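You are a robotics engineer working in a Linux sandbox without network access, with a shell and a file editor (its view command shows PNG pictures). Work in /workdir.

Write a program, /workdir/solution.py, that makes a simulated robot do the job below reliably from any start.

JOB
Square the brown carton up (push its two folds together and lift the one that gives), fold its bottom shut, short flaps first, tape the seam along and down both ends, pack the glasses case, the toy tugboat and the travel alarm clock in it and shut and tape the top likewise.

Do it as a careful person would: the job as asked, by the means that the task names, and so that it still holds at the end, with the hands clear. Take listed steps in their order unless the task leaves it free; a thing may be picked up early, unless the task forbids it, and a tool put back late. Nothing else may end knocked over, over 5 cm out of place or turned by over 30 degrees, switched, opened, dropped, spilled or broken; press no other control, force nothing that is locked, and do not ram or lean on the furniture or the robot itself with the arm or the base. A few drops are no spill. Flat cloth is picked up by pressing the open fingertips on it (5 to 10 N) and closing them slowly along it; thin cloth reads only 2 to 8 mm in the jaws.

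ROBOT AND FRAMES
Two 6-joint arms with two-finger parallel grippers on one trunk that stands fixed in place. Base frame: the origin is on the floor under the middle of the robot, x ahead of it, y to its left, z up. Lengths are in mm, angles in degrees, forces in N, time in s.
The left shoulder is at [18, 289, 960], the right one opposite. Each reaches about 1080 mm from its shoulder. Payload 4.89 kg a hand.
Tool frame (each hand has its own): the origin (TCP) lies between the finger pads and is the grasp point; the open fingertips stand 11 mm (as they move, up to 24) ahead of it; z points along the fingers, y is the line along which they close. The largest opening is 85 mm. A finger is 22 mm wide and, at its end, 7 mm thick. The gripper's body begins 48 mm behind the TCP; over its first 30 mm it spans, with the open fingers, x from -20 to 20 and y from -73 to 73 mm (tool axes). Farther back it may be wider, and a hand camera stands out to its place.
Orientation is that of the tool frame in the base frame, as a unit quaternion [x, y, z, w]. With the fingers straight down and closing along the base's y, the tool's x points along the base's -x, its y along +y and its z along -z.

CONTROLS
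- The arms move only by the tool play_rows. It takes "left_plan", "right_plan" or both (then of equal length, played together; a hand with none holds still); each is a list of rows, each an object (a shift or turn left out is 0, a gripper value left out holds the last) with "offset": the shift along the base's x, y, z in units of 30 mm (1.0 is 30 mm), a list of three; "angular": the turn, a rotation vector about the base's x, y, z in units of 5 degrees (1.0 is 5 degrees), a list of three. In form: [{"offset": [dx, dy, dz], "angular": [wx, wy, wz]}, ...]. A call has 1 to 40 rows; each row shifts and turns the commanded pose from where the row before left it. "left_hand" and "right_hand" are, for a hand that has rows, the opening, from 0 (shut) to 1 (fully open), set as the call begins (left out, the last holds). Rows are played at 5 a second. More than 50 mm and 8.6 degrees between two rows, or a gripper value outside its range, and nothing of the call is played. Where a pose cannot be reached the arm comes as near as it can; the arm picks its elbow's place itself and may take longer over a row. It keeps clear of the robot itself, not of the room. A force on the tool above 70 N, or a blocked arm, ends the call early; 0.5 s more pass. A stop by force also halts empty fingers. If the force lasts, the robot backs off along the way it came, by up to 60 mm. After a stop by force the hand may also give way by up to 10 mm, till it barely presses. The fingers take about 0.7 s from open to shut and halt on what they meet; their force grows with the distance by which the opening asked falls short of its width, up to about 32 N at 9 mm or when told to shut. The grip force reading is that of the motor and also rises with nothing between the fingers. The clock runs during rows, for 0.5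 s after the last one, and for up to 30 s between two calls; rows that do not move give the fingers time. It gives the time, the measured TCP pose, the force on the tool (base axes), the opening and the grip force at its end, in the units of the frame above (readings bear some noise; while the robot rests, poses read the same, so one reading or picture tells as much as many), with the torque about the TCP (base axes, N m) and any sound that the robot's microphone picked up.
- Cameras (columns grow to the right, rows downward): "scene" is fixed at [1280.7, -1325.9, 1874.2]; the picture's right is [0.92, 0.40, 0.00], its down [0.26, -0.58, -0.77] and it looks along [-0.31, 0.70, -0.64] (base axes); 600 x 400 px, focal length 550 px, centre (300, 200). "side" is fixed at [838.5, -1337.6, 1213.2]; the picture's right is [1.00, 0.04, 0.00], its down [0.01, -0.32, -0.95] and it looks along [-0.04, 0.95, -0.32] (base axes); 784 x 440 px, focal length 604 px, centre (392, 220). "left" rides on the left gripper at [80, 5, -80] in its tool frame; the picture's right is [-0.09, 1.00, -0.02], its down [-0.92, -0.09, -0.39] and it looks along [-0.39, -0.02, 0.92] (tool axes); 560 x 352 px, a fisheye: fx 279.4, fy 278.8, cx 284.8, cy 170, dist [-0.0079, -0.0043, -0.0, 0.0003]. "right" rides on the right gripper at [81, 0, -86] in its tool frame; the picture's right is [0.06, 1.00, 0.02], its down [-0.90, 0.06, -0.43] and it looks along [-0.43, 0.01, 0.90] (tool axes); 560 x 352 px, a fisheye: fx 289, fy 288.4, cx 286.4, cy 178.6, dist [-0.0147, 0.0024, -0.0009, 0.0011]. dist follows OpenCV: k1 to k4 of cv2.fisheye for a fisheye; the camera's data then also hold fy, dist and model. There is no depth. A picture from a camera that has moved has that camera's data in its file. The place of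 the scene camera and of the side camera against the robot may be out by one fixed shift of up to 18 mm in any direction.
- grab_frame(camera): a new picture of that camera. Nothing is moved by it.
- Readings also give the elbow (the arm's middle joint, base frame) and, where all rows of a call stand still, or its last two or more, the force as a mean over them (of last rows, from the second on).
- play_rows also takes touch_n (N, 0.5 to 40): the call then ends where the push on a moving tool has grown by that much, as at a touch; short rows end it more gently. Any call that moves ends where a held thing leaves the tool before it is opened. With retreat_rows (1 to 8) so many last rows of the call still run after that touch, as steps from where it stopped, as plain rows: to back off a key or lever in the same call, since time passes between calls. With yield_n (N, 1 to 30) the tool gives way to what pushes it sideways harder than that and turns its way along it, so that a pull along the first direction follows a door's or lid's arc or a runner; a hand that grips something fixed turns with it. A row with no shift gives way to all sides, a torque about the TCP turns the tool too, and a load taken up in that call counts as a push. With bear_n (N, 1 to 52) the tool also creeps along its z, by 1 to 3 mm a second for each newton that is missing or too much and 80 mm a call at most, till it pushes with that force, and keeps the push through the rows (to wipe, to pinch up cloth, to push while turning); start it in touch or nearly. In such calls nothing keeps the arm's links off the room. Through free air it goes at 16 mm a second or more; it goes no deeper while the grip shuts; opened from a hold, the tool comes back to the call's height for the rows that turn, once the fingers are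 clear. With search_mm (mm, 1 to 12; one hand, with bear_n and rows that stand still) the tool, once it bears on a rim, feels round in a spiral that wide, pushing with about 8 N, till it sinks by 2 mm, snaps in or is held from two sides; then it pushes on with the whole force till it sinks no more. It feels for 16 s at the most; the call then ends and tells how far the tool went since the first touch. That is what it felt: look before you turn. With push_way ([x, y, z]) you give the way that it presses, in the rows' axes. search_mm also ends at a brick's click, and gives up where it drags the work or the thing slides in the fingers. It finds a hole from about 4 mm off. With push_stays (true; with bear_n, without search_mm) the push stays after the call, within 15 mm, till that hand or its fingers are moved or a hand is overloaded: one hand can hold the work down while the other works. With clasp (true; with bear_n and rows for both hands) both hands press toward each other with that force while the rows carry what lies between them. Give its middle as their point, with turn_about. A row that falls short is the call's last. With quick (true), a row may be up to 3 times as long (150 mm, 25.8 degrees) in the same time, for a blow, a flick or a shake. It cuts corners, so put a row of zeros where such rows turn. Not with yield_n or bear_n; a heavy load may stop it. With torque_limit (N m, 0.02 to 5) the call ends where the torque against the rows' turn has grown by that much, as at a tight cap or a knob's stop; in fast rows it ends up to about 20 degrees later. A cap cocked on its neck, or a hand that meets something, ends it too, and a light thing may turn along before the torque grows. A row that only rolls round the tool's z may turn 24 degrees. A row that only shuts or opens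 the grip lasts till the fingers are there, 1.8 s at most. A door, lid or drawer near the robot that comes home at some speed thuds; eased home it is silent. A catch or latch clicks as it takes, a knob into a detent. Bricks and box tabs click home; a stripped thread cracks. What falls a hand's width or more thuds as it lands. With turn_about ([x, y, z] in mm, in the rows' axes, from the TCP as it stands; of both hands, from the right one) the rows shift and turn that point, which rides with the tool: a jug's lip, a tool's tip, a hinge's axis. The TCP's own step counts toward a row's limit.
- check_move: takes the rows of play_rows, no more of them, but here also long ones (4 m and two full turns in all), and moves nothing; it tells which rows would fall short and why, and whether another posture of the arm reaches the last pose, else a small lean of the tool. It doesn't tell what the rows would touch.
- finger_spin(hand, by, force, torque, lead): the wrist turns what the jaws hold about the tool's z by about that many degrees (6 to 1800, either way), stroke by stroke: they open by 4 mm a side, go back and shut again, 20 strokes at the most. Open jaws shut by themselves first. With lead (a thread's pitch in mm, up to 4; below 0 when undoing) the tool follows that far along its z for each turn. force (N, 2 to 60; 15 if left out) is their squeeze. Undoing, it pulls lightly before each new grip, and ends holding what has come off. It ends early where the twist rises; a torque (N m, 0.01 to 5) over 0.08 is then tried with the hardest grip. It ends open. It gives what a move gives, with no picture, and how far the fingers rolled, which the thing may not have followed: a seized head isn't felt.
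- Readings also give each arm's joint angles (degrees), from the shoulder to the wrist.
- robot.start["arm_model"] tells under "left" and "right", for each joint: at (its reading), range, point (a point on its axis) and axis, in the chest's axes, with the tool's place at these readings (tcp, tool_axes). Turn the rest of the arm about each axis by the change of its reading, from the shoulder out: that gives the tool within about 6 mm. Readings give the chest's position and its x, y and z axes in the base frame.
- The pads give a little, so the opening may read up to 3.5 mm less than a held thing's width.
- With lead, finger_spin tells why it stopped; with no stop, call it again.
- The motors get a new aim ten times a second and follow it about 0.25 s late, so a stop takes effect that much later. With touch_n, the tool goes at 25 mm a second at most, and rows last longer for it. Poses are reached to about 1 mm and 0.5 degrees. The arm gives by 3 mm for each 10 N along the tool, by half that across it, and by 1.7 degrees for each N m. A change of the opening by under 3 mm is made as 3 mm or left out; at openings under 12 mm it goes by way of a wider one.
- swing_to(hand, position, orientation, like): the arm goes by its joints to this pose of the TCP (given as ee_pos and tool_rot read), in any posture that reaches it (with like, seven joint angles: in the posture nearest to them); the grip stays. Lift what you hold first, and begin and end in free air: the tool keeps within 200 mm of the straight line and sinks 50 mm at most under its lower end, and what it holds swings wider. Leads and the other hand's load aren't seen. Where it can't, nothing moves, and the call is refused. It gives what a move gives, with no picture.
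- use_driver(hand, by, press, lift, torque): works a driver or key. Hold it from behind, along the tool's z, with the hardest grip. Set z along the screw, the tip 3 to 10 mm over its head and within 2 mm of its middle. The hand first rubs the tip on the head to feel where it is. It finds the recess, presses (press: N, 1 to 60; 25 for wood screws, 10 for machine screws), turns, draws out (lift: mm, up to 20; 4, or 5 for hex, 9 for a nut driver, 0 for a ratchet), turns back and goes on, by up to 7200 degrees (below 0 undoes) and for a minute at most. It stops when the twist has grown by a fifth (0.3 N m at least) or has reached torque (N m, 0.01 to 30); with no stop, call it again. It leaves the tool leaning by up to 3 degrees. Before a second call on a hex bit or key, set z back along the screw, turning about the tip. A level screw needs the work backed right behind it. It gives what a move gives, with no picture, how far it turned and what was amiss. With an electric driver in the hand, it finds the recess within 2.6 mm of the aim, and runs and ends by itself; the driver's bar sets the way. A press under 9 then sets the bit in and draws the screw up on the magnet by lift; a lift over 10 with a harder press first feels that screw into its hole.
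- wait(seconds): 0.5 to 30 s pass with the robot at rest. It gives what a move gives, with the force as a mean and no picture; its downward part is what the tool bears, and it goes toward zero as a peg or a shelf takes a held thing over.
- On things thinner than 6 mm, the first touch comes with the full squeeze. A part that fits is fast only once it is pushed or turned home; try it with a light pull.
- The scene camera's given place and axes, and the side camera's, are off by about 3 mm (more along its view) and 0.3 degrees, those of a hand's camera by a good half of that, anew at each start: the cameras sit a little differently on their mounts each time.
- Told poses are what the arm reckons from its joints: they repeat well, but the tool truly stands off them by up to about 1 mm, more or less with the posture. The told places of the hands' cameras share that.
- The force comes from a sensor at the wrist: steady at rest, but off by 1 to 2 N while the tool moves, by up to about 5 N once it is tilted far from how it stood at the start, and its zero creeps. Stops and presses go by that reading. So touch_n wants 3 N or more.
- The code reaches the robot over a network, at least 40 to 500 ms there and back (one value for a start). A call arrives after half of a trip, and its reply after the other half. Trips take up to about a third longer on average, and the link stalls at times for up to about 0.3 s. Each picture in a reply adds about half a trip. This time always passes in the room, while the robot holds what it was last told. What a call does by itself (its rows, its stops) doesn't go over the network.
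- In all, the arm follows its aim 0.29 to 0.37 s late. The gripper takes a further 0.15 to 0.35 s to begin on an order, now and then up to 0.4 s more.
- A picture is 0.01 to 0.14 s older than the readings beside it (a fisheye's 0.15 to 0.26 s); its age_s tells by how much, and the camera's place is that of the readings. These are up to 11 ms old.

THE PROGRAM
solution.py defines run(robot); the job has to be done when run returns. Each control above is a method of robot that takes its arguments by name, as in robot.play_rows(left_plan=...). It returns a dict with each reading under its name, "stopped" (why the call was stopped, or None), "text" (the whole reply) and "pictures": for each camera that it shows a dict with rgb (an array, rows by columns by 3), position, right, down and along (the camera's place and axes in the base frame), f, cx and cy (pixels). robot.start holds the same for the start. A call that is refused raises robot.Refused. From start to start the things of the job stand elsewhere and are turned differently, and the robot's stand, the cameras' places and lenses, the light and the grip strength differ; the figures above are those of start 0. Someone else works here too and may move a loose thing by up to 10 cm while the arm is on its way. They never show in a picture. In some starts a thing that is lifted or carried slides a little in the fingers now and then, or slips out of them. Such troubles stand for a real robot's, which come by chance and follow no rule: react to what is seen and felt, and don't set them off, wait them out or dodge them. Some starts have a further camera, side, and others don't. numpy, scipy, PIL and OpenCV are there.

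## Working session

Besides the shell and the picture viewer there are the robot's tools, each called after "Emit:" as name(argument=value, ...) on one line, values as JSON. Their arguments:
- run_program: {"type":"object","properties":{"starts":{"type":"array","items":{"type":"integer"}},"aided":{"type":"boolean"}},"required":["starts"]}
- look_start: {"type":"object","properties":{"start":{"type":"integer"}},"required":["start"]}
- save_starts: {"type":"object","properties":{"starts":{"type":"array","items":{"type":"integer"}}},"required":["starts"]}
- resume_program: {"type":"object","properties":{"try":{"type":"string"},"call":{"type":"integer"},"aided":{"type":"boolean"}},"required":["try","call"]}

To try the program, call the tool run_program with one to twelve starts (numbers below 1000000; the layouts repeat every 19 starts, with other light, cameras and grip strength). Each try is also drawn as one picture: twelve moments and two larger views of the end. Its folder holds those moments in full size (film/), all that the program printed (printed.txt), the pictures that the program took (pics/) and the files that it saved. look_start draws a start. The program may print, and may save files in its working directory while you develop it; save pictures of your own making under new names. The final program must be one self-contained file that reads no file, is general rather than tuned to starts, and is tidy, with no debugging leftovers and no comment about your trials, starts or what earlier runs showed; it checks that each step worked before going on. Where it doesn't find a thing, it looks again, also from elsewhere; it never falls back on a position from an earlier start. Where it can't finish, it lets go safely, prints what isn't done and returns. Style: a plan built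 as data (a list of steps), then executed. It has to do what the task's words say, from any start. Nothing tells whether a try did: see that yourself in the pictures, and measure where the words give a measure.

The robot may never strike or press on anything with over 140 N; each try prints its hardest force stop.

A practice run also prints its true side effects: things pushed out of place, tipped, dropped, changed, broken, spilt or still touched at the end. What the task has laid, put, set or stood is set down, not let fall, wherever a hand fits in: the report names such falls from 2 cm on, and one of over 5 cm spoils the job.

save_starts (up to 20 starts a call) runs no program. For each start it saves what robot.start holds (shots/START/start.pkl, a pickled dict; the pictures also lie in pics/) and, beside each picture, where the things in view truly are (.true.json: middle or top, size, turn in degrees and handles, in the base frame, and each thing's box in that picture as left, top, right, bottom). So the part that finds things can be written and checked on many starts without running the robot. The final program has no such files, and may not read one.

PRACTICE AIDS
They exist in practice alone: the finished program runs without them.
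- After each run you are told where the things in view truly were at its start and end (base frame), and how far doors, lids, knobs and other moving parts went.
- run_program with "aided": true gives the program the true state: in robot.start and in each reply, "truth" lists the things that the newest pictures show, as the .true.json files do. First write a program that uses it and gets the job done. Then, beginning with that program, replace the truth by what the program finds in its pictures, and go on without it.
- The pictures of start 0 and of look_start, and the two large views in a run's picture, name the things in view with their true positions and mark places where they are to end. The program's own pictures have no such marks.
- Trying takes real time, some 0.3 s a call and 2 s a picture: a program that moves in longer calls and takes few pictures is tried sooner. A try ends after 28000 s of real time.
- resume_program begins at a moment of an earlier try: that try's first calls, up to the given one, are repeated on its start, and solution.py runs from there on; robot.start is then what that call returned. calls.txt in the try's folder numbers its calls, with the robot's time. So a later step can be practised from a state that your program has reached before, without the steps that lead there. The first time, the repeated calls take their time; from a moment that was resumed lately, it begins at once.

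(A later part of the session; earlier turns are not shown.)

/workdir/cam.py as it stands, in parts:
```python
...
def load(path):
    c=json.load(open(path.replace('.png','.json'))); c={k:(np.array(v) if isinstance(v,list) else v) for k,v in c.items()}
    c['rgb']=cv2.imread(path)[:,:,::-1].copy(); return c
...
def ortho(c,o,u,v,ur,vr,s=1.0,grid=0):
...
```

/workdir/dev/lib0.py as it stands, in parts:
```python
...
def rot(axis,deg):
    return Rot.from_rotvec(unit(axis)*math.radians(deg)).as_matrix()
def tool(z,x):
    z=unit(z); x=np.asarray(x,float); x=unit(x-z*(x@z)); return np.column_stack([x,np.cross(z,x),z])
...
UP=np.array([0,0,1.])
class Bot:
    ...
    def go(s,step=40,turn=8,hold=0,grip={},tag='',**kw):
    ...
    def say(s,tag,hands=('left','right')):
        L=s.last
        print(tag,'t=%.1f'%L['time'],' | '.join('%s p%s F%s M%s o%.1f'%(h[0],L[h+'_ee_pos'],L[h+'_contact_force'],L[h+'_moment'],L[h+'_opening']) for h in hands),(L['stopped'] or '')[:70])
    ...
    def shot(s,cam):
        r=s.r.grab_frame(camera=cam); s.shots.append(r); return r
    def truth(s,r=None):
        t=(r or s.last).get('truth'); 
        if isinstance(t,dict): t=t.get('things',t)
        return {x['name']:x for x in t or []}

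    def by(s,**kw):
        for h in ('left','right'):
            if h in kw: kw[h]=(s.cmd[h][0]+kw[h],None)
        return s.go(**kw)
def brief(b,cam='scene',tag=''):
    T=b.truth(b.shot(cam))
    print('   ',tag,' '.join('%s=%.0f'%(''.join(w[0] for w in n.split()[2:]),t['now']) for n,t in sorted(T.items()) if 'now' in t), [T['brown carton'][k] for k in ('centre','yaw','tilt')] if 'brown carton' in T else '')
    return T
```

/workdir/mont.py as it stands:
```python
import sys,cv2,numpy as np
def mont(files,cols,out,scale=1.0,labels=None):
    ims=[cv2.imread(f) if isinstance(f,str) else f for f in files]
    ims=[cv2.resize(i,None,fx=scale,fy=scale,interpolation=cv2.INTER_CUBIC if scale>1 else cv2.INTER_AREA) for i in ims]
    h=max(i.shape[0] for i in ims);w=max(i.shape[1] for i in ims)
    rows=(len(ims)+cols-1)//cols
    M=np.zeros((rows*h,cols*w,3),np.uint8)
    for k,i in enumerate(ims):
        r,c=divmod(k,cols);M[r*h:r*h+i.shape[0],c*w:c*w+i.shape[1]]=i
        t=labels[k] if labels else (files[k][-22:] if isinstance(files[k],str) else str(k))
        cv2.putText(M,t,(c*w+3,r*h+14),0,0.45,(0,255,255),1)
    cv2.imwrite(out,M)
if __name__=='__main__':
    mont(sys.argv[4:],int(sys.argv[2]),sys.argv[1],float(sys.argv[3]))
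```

```bash
cd /workdir; cat $(ls -d runs/* | tail -1)/printed.txt | cut -c1-200 | head -30
```

```text
down t=5.4 l p[586.6, 129.8, 738.6] F[0.7, 0.0, -0.3] M[0.03, 0.1, 0.02] o51.1 | r p[557.6, -291.0, 738.0] F[-0.1, 0.1, 0.4] M[-0.01, 0.0, 0.01] o51.1 
pushed t=16.5 l p[587.5, 113.8, 739.2] F[1.4, 20.5, 1.3] M[0.43, -0.04, -0.1] o51.1 | r p[560.0, -274.3, 738.6] F[-1.4, -21.1, 0.2] M[-0.22, -0.08, 0.07] o51.1 
    (0, 1, 0, 1, 40, 'right') bbf=0 btf=0 bw=178 fbf=0 ftf=0 lbf=0 ltf=0 lw=2 [[579.0, -5.0, 718.0], -94.0, 0]
lift t=18.7 r p[559.6, -273.6, 745.8] F[-1.4, -21.2, -0.5] M[-0.27, -0.11, 0.04] o51.1 
     bbf=0 btf=0 bw=175 fbf=0 ftf=0 lbf=0 ltf=0 lw=5 [[579.0, -5.0, 718.0], -94.0, 0]
lift t=20.9 r p[560.3, -273.0, 754.5] F[-1.6, -22.1, 0.5] M[-0.32, 0.03, 0.06] o51.1 
     bbf=0 btf=0 bw=172 fbf=0 ftf=0 lbf=0 ltf=0 lw=8 rbf=-0 [[579.0, -5.0, 718.0], -94.0, 0]
```

```bash
cd /workdir; cat > dev/e3.py <<'E'
def run(robot):
    b=Bot(robot); T=b.truth(); b.quiet=True
    z0=716
    for tl,hl,tr,hr,F,who in [(0,0.5,0,0.5,20,'right'),(0,0.5,0,0.5,10,'right'),(0,3,0,3,20,'right'),(0,3,0,3,32,'right'),(0,0.5,0,0.5,20,'left'),(8,3,0,0.5,15,'right'),(8,3,8,3,15,'right'),(12,4,23,8.7,15,'right'),(0,0.5,-8,0.5,15,'right'),(8,3,-8,0.5,15,'right'),(0,0.5,0,0.5,32,'right')]:
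        g=T['brown carton']; c=np.array(g['centre']); a=math.radians(g['yaw']); u=np.array([math.cos(a),math.sin(a),0]); v=np.cross(UP,u); c[2]=z0
        def P(a,z,w=0): return c+u*a+v*w+UP*z
        RL=rot(v,-tl)@tool(-UP,-u); RR=rot(v,tr)@tool(-UP,u)
        tip=np.array([-11,0,21.])
        def L(a,z): return (P(a,z)-RL@tip,RL)
        def R(a,z): return (P(a,z)-RR@tip,RR)
        b.go(left=L(-118,40),right=R(268,40),grip={'left':0.6,'right':0.6})
        b.go(left=L(-118,hl),right=R(268,hr),step=10,hold=2)
        b.go(left=L(-110,hl),right=R(260,hr),step=5,hold=2)
        for k in range(5):
            f=-b.F('right')@u
            if f>F-2: break
            d=min(3,(F-f)/3.3)
            b.last=robot.play_rows(right_plan=[{'offset':list(-u*d/30)},{},{}],left_plan=[{'offset':list(u*d/30)},{},{}])
            b.cmd['left']=(b.cmd['left'][0]+u*d,RL); b.cmd['right']=(b.cmd['right'][0]-u*d,RR)
        b.say(str((tl,hl,tr,hr,F,who)))
        b.by(**{who:UP*10+(-u if who=='right' else u)*0.7},step=2,hold=2); T=brief(b); print(T['brown carton left wall']['now'],b.F(who))
        b.by(**{who:-UP*10},step=4)
        b.go(left=L(-118,hl),right=R(268,hr),step=3)
        b.go(left=L(-118,40),right=R(268,40))
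        T=b.truth(b.shot('scene')); print('   after',T['brown carton left wall']['now'])
E
cat dev/lib0.py dev/e3.py > solution.py
```

```text
(no output)
```

Emit:
run_program(starts=[4], aided=true)

```text
start 4: the program ran to its end; ended at 198 s after 154 calls; force stops 0; side effects: none; picture: runs/006_start4/film.png
truly, at the start (base frame, mm): brown carton middle [577.0, -6.0, 718.0], turned -94.0 degrees; glasses case middle [895.0, 138.0, 732.0], turned -50.0 degrees; brown carton inside top [535.0, -3.0, 794.0], turned -94.0 degrees; toy tugboat middle [861.0, 45.0, 738.0], turned 64.0 degrees; travel alarm clock middle [800.0, 132.0, 743.0], turned -133.0 degrees; leaflet middle [807.0, -292.0, 848.0], turned -126.0 degrees; brown carton back top flap middle [652.0, -161.0, 727.0], turned to 0.0 degrees (shut 90.0, open 0.0); brown carton back wall middle [566.0, -155.0, 727.0], turned to 178.0 degrees (shut 90.0, open 0.0); brown carton back bottom flap middle [480.0, -149.0, 727.0], turned to 0.0 degrees (shut 90.0, open 0.0); brown carton front top flap middle [663.0, -12.0, 718.0], turned to 0.0 degrees (shut 90.0, open 0.0); red tape gun middle [358.0, -361.0, 745.0], turned -52.0 degrees; brown carton left top flap middle [661.0, 23.0, 724.0], turned to 0.0 degrees (shut 90.0, open 0.0); brown carton left wall middle [579.0, 29.0, 724.0], turned to 2.0 degrees (shut 90.0, open 0.0); brown carton front bottom flap middle [490.0, 0.0, 718.0], turned to 0.0 degrees (shut 90.0, open 0.0)
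truly, at the end (base frame, mm): brown carton middle [575.0, -11.0, 718.0], turned -94.0 degrees; glasses case middle [895.0, 138.0, 732.0], turned -50.0 degrees; brown carton inside top [533.0, -8.0, 794.0], turned -94.0 degrees; toy tugboat middle [861.0, 45.0, 738.0], turned 64.0 degrees; travel alarm clock middle [800.0, 132.0, 743.0], turned -133.0 degrees; brown carton left wall middle [577.0, 24.0, 724.0], turned to 2.0 degrees (shut 90.0, open 0.0); brown carton right wall middle [562.0, -196.0, 720.0], turned to 2.0 degrees (shut 90.0, open 0.0); brown carton left top flap middle [660.0, 18.0, 724.0], turned to 0.0 degrees (shut 90.0, open 0.0); brown carton left bottom flap middle [495.0, 30.0, 724.0], turned to 0.0 degrees (shut 90.0, open 0.0); brown carton right top flap middle [644.0, -201.0, 720.0], turned to -0.0 degrees (shut 90.0, open 0.0); brown carton right bottom flap middle [480.0, -190.0, 720.0], turned to 0.0 degrees (shut 90.0, open 0.0); brown carton back wall middle [564.0, -161.0, 727.0], turned to 178.0 degrees (shut 90.0, open 0.0); brown carton back top flap middle [651.0, -167.0, 727.0], turned to 0.0 degrees (shut 90.0, open 0.0); brown carton back bottom flap middle [478.0, -155.0, 727.0], turned to 0.0 degrees (shut 90.0, open 0.0); brown carton front top flap middle [661.0, -17.0, 718.0], turned to 0.0 degrees (shut 90.0, open 0.0); brown carton front bottom flap middle [489.0, -5.0, 718.0], turned to 0.1 degrees (shut 90.0, open 0.0)
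truly, parts that move: brown carton back top flap turns from 90 (shut) to 0 (open) degrees: 0 at the start, 0 to 0 on the way, 0 at the end; brown carton back wall turns from 90 (shut) to 0 (open) degrees: 178 at the start, 173.5 to 178 on the way, 178 at the end; brown carton back bottom flap turns from 90 (shut) to 0 (open) degrees: 0 at the start, 0 to 0 on the way, 0 at the end; brown carton front top flap turns from 90 (shut) to 0 (open) degrees: 0 at the start, 0 to 0 on the way, 0 at the end; brown carton left top flap turns from 90 (shut) to 0 (open) degrees: 0 at the start, 0 to 0 on the way, 0 at the end; brown carton left wall turns from 90 (shut) to 0 (open) degrees: 2 at the start, 2 to 6.6 on the way, 2 at the end; brown carton front bottom flap turns from 90 (shut) to 0 (open) degrees: 0 at the start, 0 to 0.1 on the way, 0.1 at the end; brown carton left bottom flap turns from 90 (shut) to 0 (open) degrees: 0 at the start, 0 to 0 on the way, 0 at the end
 after 2.0
(0, 3, 0, 3, 32, 'right') t=66.1 l p[585.2, 111.0, 740.2] F[2.4, 40.9, 2.7] M[0.82, -0.03, -0.18] o51.1 | r p[557.7, -277.8, 740.8] F[-3.7, -42.6, 0.2] M[-0.61, -0.2, 0.2] o51.7 
     bbf=0 btf=0 bw=174 fbf=0 ftf=0 lbf=0 ltf=0 lw=6 rbf=0 [[577.0, -8.0, 718.0], -94.0, 0]
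6.0 [ -3.4 -42.    1.6]
   after 2.0
(0, 0.5, 0, 0.5, 20, 'left') t=83.8 l p[585.0, 110.3, 737.9] F[3.2, 39.5, 1.6] M[0.73, -0.11, -0.14] o51.1 | r p[558.4, -278.9, 739.1] F[-4.3, -41.6, 1.6] M[-0.5, -0.13, 0.2] o51.1 
     bbf=0 btf=0 bw=176 fbf=0 ftf=0 lbf=0 ltf=0 lw=4 [[577.0, -10.0, 722.0], -94.0, 2]
4.3 [ 2.7 41.5  0.5]
   after 2.0
(8, 3, 0, 0.5, 15, 'right') t=101.5 l p[584.5, 111.7, 739.0] F[2.6, 38.6, 4.3] M[0.59, -0.07, -0.17] o51.7 | r p[557.9, -279.9, 738.8] F[-3.5, -39.1, 0.1] M[-0.56, -0.12, 0.21] o51.1 
     bbf=0 btf=0 bw=174 fbf=0 ftf=0 lbf=0 ltf=0 lw=6 rbf=0 [[576.0, -10.0, 718.0], -94.0, 0]
6.0 [ -2.  -38.9   1.5]
   after 2.0
(8, 3, 8, 3, 15, 'right') t=119.2 l p[584.8, 111.0, 739.3] F[2.8, 37.3, 4.3] M[0.73, -0.04, -0.15] o51.7 | r p[558.2, -283.1, 740.2] F[-3.4, -37.3, -0.1] M[-0.74, -0.08, 0.13] o51.1 
     bbf=0 btf=0 bw=178 fbf=0 ftf=0 lbf=0 ltf=0 lw=2 [[576.0, -11.0, 721.0], -94.0, 2]
2.1 [ -3.  -38.    0.1]
   after 2.0
(12, 4, 23, 8.7, 15, 'right') t=137.3 l p[583.8, 111.8, 738.7] F[1.6, 35.7, 0.8] M[0.62, -0.1, -0.14] o51.7 | r p[556.6, -287.9, 743.4] F[-4.2, -34.4, 0.9] M[-0.6, -0.25, -0.06] o52.0 
     bbf=0 btf=0 bw=174 fbf=0 ftf=0 lbf=0 ltf=0 lw=7 rbf=0 [[576.0, -12.0, 718.0], -94.0, 0]
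6.6 [ -4.3 -34.4   3. ]
   after 2.0
(0, 0.5, -8, 0.5, 15, 'right') t=155.2 l p[583.9, 108.6, 738.1] F[3.2, 47.5, 3.1] M[0.83, 0.0, -0.24] o51.1 | r p[557.0, -278.8, 739.2] F[-3.3, -47.9, 4.0] M[-0.43, 0.06, 0.22] o51.1 
     bbf=0 btf=0 bw=174 fbf=0 ftf=0 lbf=0 ltf=0 lw=6 rbf=0 [[576.0, -11.0, 718.0], -94.0, 0]
5.7 [ -2.1 -47.6   2.1]
   after 2.0
(8, 3, -8, 0.5, 15, 'right') t=173.1 l p[584.1, 111.3, 739.2] F[4.3, 44.8, 5.1] M[0.68, 0.14, -0.25] o51.7 | r p[557.2, -278.5, 739.2] F[-3.3, -47.2, 4.1] M[-0.41, 0.06, 0.22] o51.1 
     bbf=0 btf=0 bw=174 fbf=0 ftf=0 lbf=0 ltf=0 lw=6 rbf=0 [[576.0, -11.0, 718.0], -94.0, 0]
5.5 [ -2.5 -46.    1.3]
   after 2.0
(0, 0.5, 0, 0.5, 32, 'right') t=190.8 l p[584.0, 108.7, 737.9] F[3.7, 41.5, 2.6] M[0.72, -0.12, -0.2] o51.1 | r p[556.8, -280.6, 738.1] F[-3.3, -42.0, 0.3] M[-0.57, -0.09, 0.17] o51.1 
     bbf=0 btf=0 bw=174 fbf=0 ftf=0 lbf=0 ltf=0 lw=6 rbf=0 [[576.0, -11.0, 718.0], -94.0, 0]
6.2 [ -3.7 -41.9   1.5]
   after 2.0
```

```bash
cd /workdir; cat $(ls -d runs/* | tail -1)/printed.txt | sed 's/[a-z]*f=-*0 //g; s/M\[[^]]*\]//g' | cut -c1-200 | head -50
```

```text
(0, 0.5, 0, 0.5, 20, 'right') t=12.9 l p[585.8, 113.8, 737.1] F[3.2, 45.2, 1.9]  o51.7 | r p[558.9, -275.5, 737.7] F[-3.0, -46.6, 3.3]  o51.1 
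     bw=174 lw=6 [[577.0, -6.0, 718.0], -94.0, 0]
6.1 [ -3.2 -45.4   2. ]
   after 2.0
(0, 0.5, 0, 0.5, 10, 'right') t=30.7 l p[584.8, 113.6, 737.0] F[2.8, 44.9, 2.7]  o51.1 | r p[557.8, -275.7, 737.9] F[-3.1, -43.6, 0.1]  o51.7 
     bw=174 lw=6 [[577.0, -6.0, 718.0], -94.0, 0]
6.2 [ -3.4 -43.3   2.2]
   after 2.0
(0, 3, 0, 3, 20, 'right') t=48.4 l p[584.7, 112.4, 740.1] F[2.1, 41.2, 3.5]  o51.1 | r p[557.5, -276.6, 740.7] F[-2.7, -42.7, 0.4]  o51.1 
     bw=174 lw=6 [[577.0, -7.0, 718.0], -94.0, 0]
5.9 [ -3.1 -41.9   1. ]
   after 2.0
(0, 3, 0, 3, 32, 'right') t=66.1 l p[585.2, 111.0, 740.2] F[2.4, 40.9, 2.7]  o51.1 | r p[557.7, -277.8, 740.8] F[-3.7, -42.6, 0.2]  o51.7 
     bw=174 lw=6 [[577.0, -8.0, 718.0], -94.0, 0]
6.0 [ -3.4 -42.    1.6]
   after 2.0
(0, 0.5, 0, 0.5, 20, 'left') t=83.8 l p[585.0, 110.3, 737.9] F[3.2, 39.5, 1.6]  o51.1 | r p[558.4, -278.9, 739.1] F[-4.3, -41.6, 1.6]  o51.1 
     bw=176 lw=4 [[577.0, -10.0, 722.0], -94.0, 2]
4.3 [ 2.7 41.5  0.5]
   after 2.0
(8, 3, 0, 0.5, 15, 'right') t=101.5 l p[584.5, 111.7, 739.0] F[2.6, 38.6, 4.3]  o51.7 | r p[557.9, -279.9, 738.8] F[-3.5, -39.1, 0.1]  o51.1 
     bw=174 lw=6 [[576.0, -10.0, 718.0], -94.0, 0]
6.0 [ -2.  -38.9   1.5]
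   after 2.0
(8, 3, 8, 3, 15, 'right') t=119.2 l p[584.8, 111.0, 739.3] F[2.8, 37.3, 4.3]  o51.7 | r p[558.2, -283.1, 740.2] F[-3.4, -37.3, -0.1]  o51.1 
     bw=178 lw=2 [[576.0, -11.0, 721.0], -94.0, 2]
2.1 [ -3.  -38.    0.1]
   after 2.0
(12, 4, 23, 8.7, 15, 'right') t=137.3 l p[583.8, 111.8, 738.7] F[1.6, 35.7, 0.8]  o51.7 | r p[556.6, -287.9, 743.4] F[-4.2, -34.4, 0.9]  o52.0 
     bw=174 lw=7 [[576.0, -12.0, 718.0], -94.0, 0]
6.6 [ -4.3 -34.4   3. ]
   after 2.0
(0, 0.5, -8, 0.5, 15, 'right') t=155.2 l p[583.9, 108.6, 738.1] F[3.2, 47.5, 3.1]  o51.1 | r p[557.0, -278.8, 739.2] F[-3.3, -47.9, 4.0]  o51.1 
     bw=174 lw=6 [[576.0, -11.0, 718.0], -94.0, 0]
5.7 [ -2.1 -47.6   2.1]
   after 2.0
(8, 3, -8, 0.5, 15, 'right') t=173.1 l p[584.1, 111.3, 739.2] F[4.3, 44.8, 5.1]  o51.7 | r p[557.2, -278.5, 739.2] F[-3.3, -47.2, 4.1]  o51.1 
     bw=174 lw=6 [[576.0, -11.0, 718.0], -94.0, 0]
5.5 [ -2.5 -46.    1.3]
   after 2.0
(0, 0.5, 0, 0.5, 32, 'right') t=190.8 l p[584.0, 108.7, 737.9] F[3.7, 41.5, 2.6]  o51.1 | r p[556.8, -280.6, 738.1] F[-3.3, -42.0, 0.3]  o51.1 
     bw=174 lw=6 [[576.0, -11.0, 718.0], -94.0, 0]
6.2 [ -3.7 -41.9   1.5]
   after 2.0
```

```bash
cd /workdir
cat > dev/e4.py <<'E'
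def run(robot):
    b=Bot(robot); T=b.truth(); b.quiet=True
    z0=716
    g=T['brown carton']; c=np.array(g['centre']); a=math.radians(g['yaw']); u=np.array([math.cos(a),math.sin(a),0]); v=np.cross(UP,u); c[2]=z0
    def P(a,z,w=0): return c+u*a+v*w+UP*z
    tip=np.array([-11,0,21.])
    def L(a,z,t=0):
        R=rot(v,-t)@tool(-UP,-u); return (P(a,z+22*math.sin(math.radians(t)))-R@tip,R)
    def R(a,z,t=0):
        R=rot(v,t)@tool(-UP,u); return (P(a,z)-R@tip,R)
    b.go(left=L(-118,40),right=R(268,40),grip={'left':0.6,'right':0.6})
    b.go(left=L(-118,1),right=R(268,1),step=10,hold=2)
    b.go(left=L(-104,1),right=R(254,1),step=3,hold=2,tag='push')
    def arc(th,pre=0,back=0):
        t=math.radians(th); return R(110+150*math.cos(t)+3.5*math.sin(t)-pre+back,3.5+150*math.sin(t)-7.7-min(th,40)*0.2)
    ths=[2,4,6,8,10,13,16,20]; pre=[6,6,6,5,4,2,1,0]
    b.go(left=[L(-110+p,1) for p in pre],right=[arc(t,p) for t,p in zip(ths,pre)],hold=2,tag='20'); brief(b)
    b.go(left=[L(-110,1,t) for t in (4,8,12,16)],right=[arc(t) for t in (25,30,35,40)],hold=2,tag='40'); brief(b)
    b.go(left=[L(-110,1,t) for t in (20,24,28,32)],right=[arc(t) for t in (45,50,55,60)],hold=2,tag='60'); brief(b)
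    b.go(right=[arc(t) for t in (55,50,45,40,35,30)],hold=2,tag='back30'); brief(b)
    b.go(right=[arc(t) for t in range(35,91,5)],hold=2,tag='90'); brief(b); b.shot('side')
    b.go(right=[arc(t) for t in range(85,49,-5)],hold=2,tag='back50'); brief(b)
    b.go(right=[arc(t) for t in range(55,111,5)],hold=2,tag='110'); brief(b); b.shot('side')
    b.go(right=[arc(t) for t in range(105,59,-5)],hold=2,tag='back60'); brief(b)
    robot.wait(seconds=20); brief(b)
E
cat dev/lib0.py dev/e4.py > solution.py
```

```text
(no output)
```

Emit:
run_program(starts=[4], aided=true)

```text
start 4: the program ran to its end; ended at 51 s after 23 calls; force stops 0; side effects: none; picture: runs/007_start4/film.png
truly, at the start (base frame, mm): brown carton middle [577.0, -6.0, 718.0], turned -94.0 degrees; glasses case middle [895.0, 138.0, 732.0], turned -50.0 degrees; brown carton inside top [535.0, -3.0, 794.0], turned -94.0 degrees; toy tugboat middle [861.0, 45.0, 738.0], turned 64.0 degrees; travel alarm clock middle [800.0, 132.0, 743.0], turned -133.0 degrees; leaflet middle [807.0, -292.0, 848.0], turned -126.0 degrees; brown carton back top flap middle [652.0, -161.0, 727.0], turned to 0.0 degrees (shut 90.0, open 0.0); brown carton back wall middle [566.0, -155.0, 727.0], turned to 178.0 degrees (shut 90.0, open 0.0); brown carton back bottom flap middle [480.0, -149.0, 727.0], turned to 0.0 degrees (shut 90.0, open 0.0); brown carton front top flap middle [663.0, -12.0, 718.0], turned to 0.0 degrees (shut 90.0, open 0.0); red tape gun middle [358.0, -361.0, 745.0], turned -52.0 degrees; brown carton left top flap middle [661.0, 23.0, 724.0], turned to 0.0 degrees (shut 90.0, open 0.0); brown carton left wall middle [579.0, 29.0, 724.0], turned to 2.0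 degrees (shut 90.0, open 0.0); brown carton front bottom flap middle [490.0, 0.0, 718.0], turned to 0.0 degrees (shut 90.0, open 0.0)
truly, at the end (base frame, mm): brown carton middle [574.0, -35.0, 718.0], turned -94.0 degrees; glasses case middle [895.0, 138.0, 732.0], turned -50.0 degrees; brown carton inside top [532.0, -32.0, 794.0], turned -94.0 degrees; toy tugboat middle [861.0, 45.0, 738.0], turned 64.0 degrees; travel alarm clock middle [800.0, 132.0, 743.0], turned -133.0 degrees; brown carton right wall middle [565.0, -165.0, 792.0], turned to 75.3 degrees (shut 90.0, open 0.0); brown carton left wall middle [581.0, 58.0, 793.0], turned to 75.3 degrees (shut 90.0, open 0.0); brown carton right top flap middle [647.0, -171.0, 791.0], turned to 0.0 degrees (shut 90.0, open 0.0); brown carton right bottom flap middle [483.0, -160.0, 791.0], turned to 0.0 degrees (shut 90.0, open 0.0); brown carton left top flap middle [663.0, 52.0, 793.0], turned to -0.0 degrees (shut 90.0, open 0.0); brown carton left bottom flap middle [499.0, 63.0, 793.0], turned to -0.0 degrees (shut 90.0, open 0.0); brown carton back wall middle [572.0, -73.0, 866.0], turned to 104.7 degrees (shut 90.0, open 0.0); brown carton back top flap middle [658.0, -79.0, 866.0], turned to 0.0 degrees (shut 90.0, open 0.0); brown carton back bottom flap middle [486.0, -67.0, 866.0], turned to 0.0 degrees (shut 90.0, open 0.0); brown carton front top flap middle [661.0, -41.0, 718.0], turned to 0.2 degrees (shut 90.0, open 0.0); brown carton front bottom flap middle [488.0, -29.0, 718.0], turned to 0.4 degrees (shut 90.0, open 0.0)
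truly, parts that move: brown carton back top flap turns from 90 (shut) to 0 (open) degrees: 0 at the start, 0 to 0 on the way, 0 at the end; brown carton back wall turns from 90 (shut) to 0 (open) degrees: 178 at the start, 46.2 to 178 on the way, 104.7 at the end; brown carton back bottom flap turns from 90 (shut) to 0 (open) degrees: 0 at the start, 0 to 0 on the way, 0 at the end; brown carton front top flap turns from 90 (shut) to 0 (open) degrees: 0 at the start, 0 to 0.2 on the way, 0.2 at the end; brown carton left top flap turns from 90 (shut) to 0 (open) degrees: 0 at the start, 0 to 0 on the way, -0 at the end; brown carton left wall turns from 90 (shut) to 0 (open) degrees: 2 at the start, 2 to 133.8 on the way, 75.3 at the end; brown carton front bottom flap turns from 90 (shut) to 0 (open) degrees: 0 at the start, 0 to 0.5 on the way, 0.4 at the end; brown carton left bottom flap turns from 90 (shut) to 0 (open) degrees: 0 at the start, 0 to 0 on the way, -0 at the end
push t=7.0 l p[585.4, 114.2, 737.4] F[0.7, 16.9, 1.0] M[0.29, -0.23, -0.16] o51.7 | r p[558.1, -275.9, 737.6] F[-1.2, -18.2, 0.4] M[-0.15, 0.1, 0.08] o51.1 
20 t=9.7 l p[585.7, 116.6, 737.0] F[0.0, 7.1, 0.5] M[0.15, 0.0, -0.08] o51.7 | r p[558.7, -271.4, 779.5] F[-0.4, -7.8, -0.3] M[-0.08, 0.13, 0.01] o51.1 
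     bbf=0 btf=0 bw=178 fbf=0 ftf=0 lbf=0 ltf=0 lw=2 [[577.0, -3.0, 730.0], -94.0, 7]
40 t=11.8 l p[587.2, 130.1, 738.4] F[1.6, 32.1, -4.1] M[0.69, -0.32, -0.14] o51.7 | r p[560.6, -254.2, 824.2] F[-2.3, -34.2, 6.5] M[-0.39, 0.2, 0.13] o51.7 
     bbf=0 btf=0 bw=178 fbf=0 ftf=0 lbf=0 ltf=0 lw=2 [[578.0, 8.0, 746.0], -94.0, 13]
60 t=13.8 l p[586.0, 124.6, 740.0] F[-0.7, 3.0, -1.2] M[-0.06, -0.12, 0.07] o51.1 | r p[563.0, -204.9, 854.6] F[-0.2, -2.3, 0.2] M[0.02, -0.01, 0.01] o51.7 
     bbf=0 btf=0 bw=118 fbf=0 ftf=0 lbf=0 ltf=0 lw=62 rbf=-0 [[577.0, -5.0, 723.0], -94.0, 3]
back30 t=16.2 r p[559.2, -258.8, 801.8] F[0.0, -0.5, -0.5] M[-0.07, 0.01, -0.01] o51.1 
     bbf=0 btf=0 bw=149 fbf=0 ftf=0 lbf=0 ltf=0 lw=31 rbf=-0 [[577.0, -5.0, 722.0], -94.0, 2]
90 t=19.9 r p[568.3, -130.7, 874.5] F[-0.4, -1.7, 0.1] M[0.04, -0.03, -0.01] o51.1 
     bbf=0 btf=0 bw=87 fbf=0 ftf=0 lbf=0 ltf=0 lw=93 rbf=-0 rw=93 [[577.0, -7.0, 723.0], -94.0, 3]
back50 t=22.9 r p[562.0, -226.2, 839.3] F[-0.5, 0.1, 0.2] M[-0.07, -0.05, 0.0] o51.1 
     bbf=0 btf=0 bw=128 fbf=0 ftf=0 lbf=0 ltf=0 lw=52 rbf=-0 rtf=-0 rw=52 [[577.0, -6.0, 722.0], -94.0, 2]
110 t=26.5 r p[572.0, -79.9, 865.5] F[-0.5, -4.8, 1.5] M[0.03, 0.01, -0.01] o51.7 
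     bbf=0 btf=0 bw=46 fbf=0 ftf=0 lbf=0 ltf=-0 lw=134 rbf=0 rtf=0 rw=134 [[574.0, -39.0, 737.0], -94.0, 10]
back60 t=29.9 r p[563.6, -205.2, 854.5] F[-0.4, 0.2, 0.0] M[-0.03, -0.06, 0.0] o51.1 
     bbf=0 btf=0 bw=105 fbf=0 ftf=0 lbf=-0 ltf=-0 lw=75 rbf=0 rtf=0 rw=75 [[574.0, -35.0, 718.0], -94.0, 0]
     bbf=0 btf=0 bw=105 fbf=0 ftf=0 lbf=-0 ltf=-0 lw=75 rbf=0 rtf=0 rw=75 [[574.0, -35.0, 718.0], -94.0, 0]
```

```bash
cd /workdir; R=$(ls -d runs/* | tail -1); python3 mont.py tmp/a.png 4 0.75 $(ls $R/pics/*.png | grep -v 000_)
```

```text
(no output)
```

View /workdir/tmp/a.png

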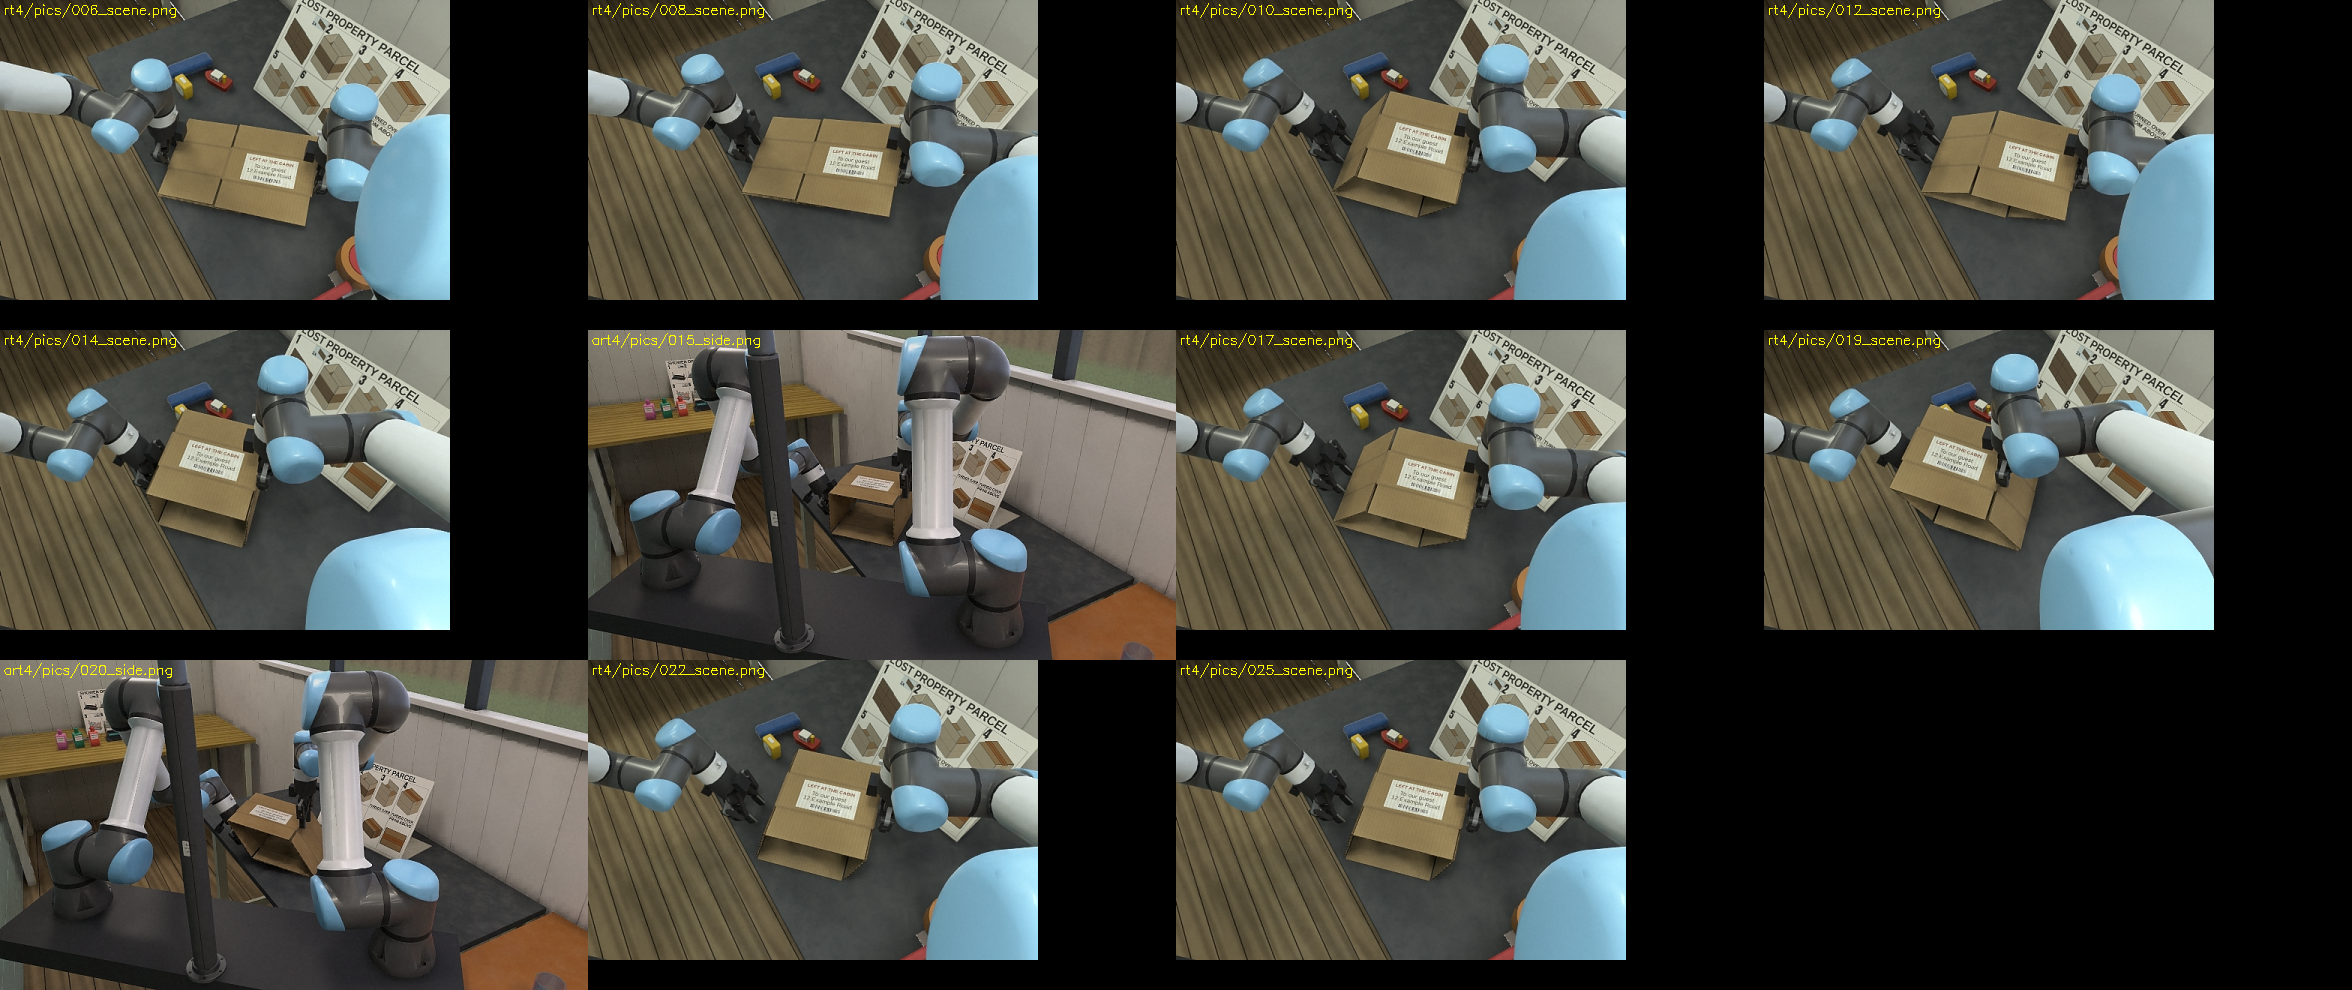

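```bash
cd /workdir
python3 -c "
from cam import *
from mont import mont
import pickle,glob
ims=[]
for s in range(19):
    d=pickle.load(open(f'shots/{s}/start.pkl','rb'))
    z=json.load(open(f'shots/{s}/pics/000_scene.true.json'))['things'][0]['foot_top_z'][0]
    u=np.array([0,-1.,0]);v=np.array([1.,0,0]); sc=0.2
    a=ortho(d['pictures']['scene'],[0,0,z],u,v,(-900,1400),(-100,1600),sc).astype(float)
    b=ortho(d['pictures']['side'],[0,0,z],u,v,(-900,1400),(-100,1600),sc).astype(float)
    m=(a.sum(2)>0)[...,None]
    im=np.where(m,a,b).astype(np.uint8)
    for y,col in ((420,(0,255,0)),(-420,(255,128,0))):
        p=(int((-y+900)*sc),int((1600-60)*sc)); cv2.circle(im,p,int(900*sc),col,1); cv2.circle(im,p,5,col,-1)
    ims.append(im)
mont(ims,4,'tmp/a.png',1.0)
"
```

```text
(no output)
```

View /workdir/tmp/a.png

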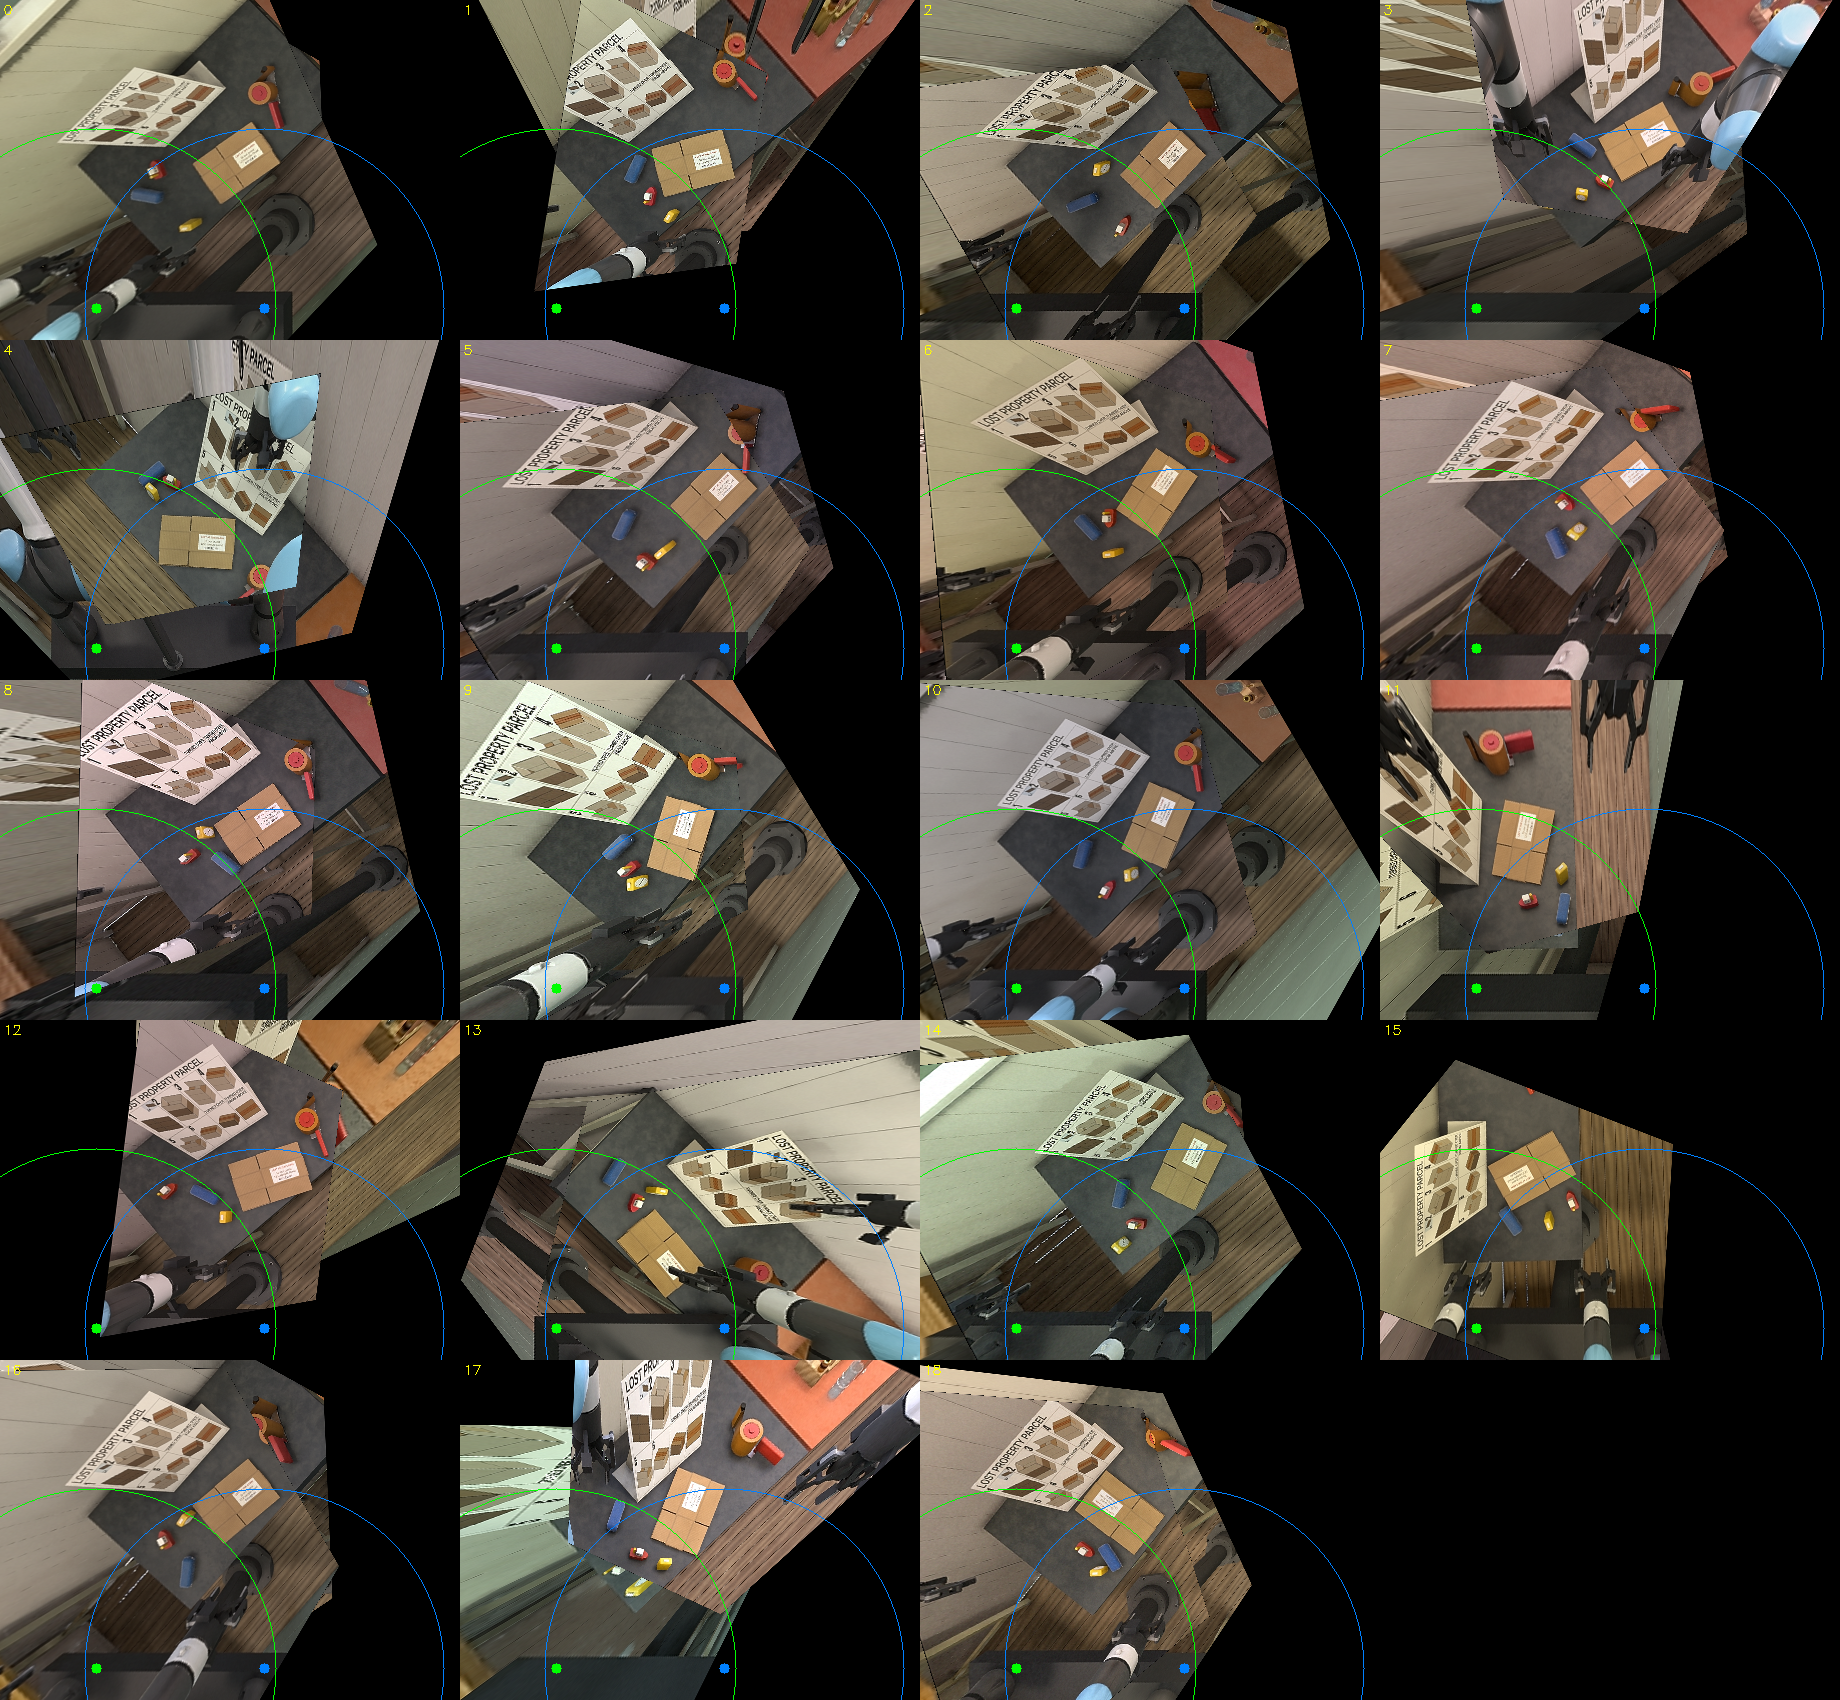

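```bash
cd /workdir; cat > gunpos.py <<'E'
from cam import *
from mont import mont
import pickle,glob
ims=[]
for s in range(19):
    d=pickle.load(open(f'shots/{s}/start.pkl','rb'))
    z=json.load(open(f'shots/{s}/pics/000_scene.true.json'))['things'][0]['foot_top_z'][0]
    u=np.array([0,-1.,0]);v=np.array([1.,0,0]); sc=0.55
    cy={4:(360,-360),13:(300,-560),11:(1200,200),15:(1330,150)}.get(s,(1130,-420))
    for cam in ('scene','side'):
        ims.append(ortho(d['pictures'][cam],[0,0,z+47],u,v,(-cy[1]-220,-cy[1]+220),(cy[0]-250,cy[0]+250),sc,100))
mont(ims,8,'tmp/a.png',1.0,[str(k//2) for k in range(38)])
E
python3 gunpos.py
```

```text
(no output)
```

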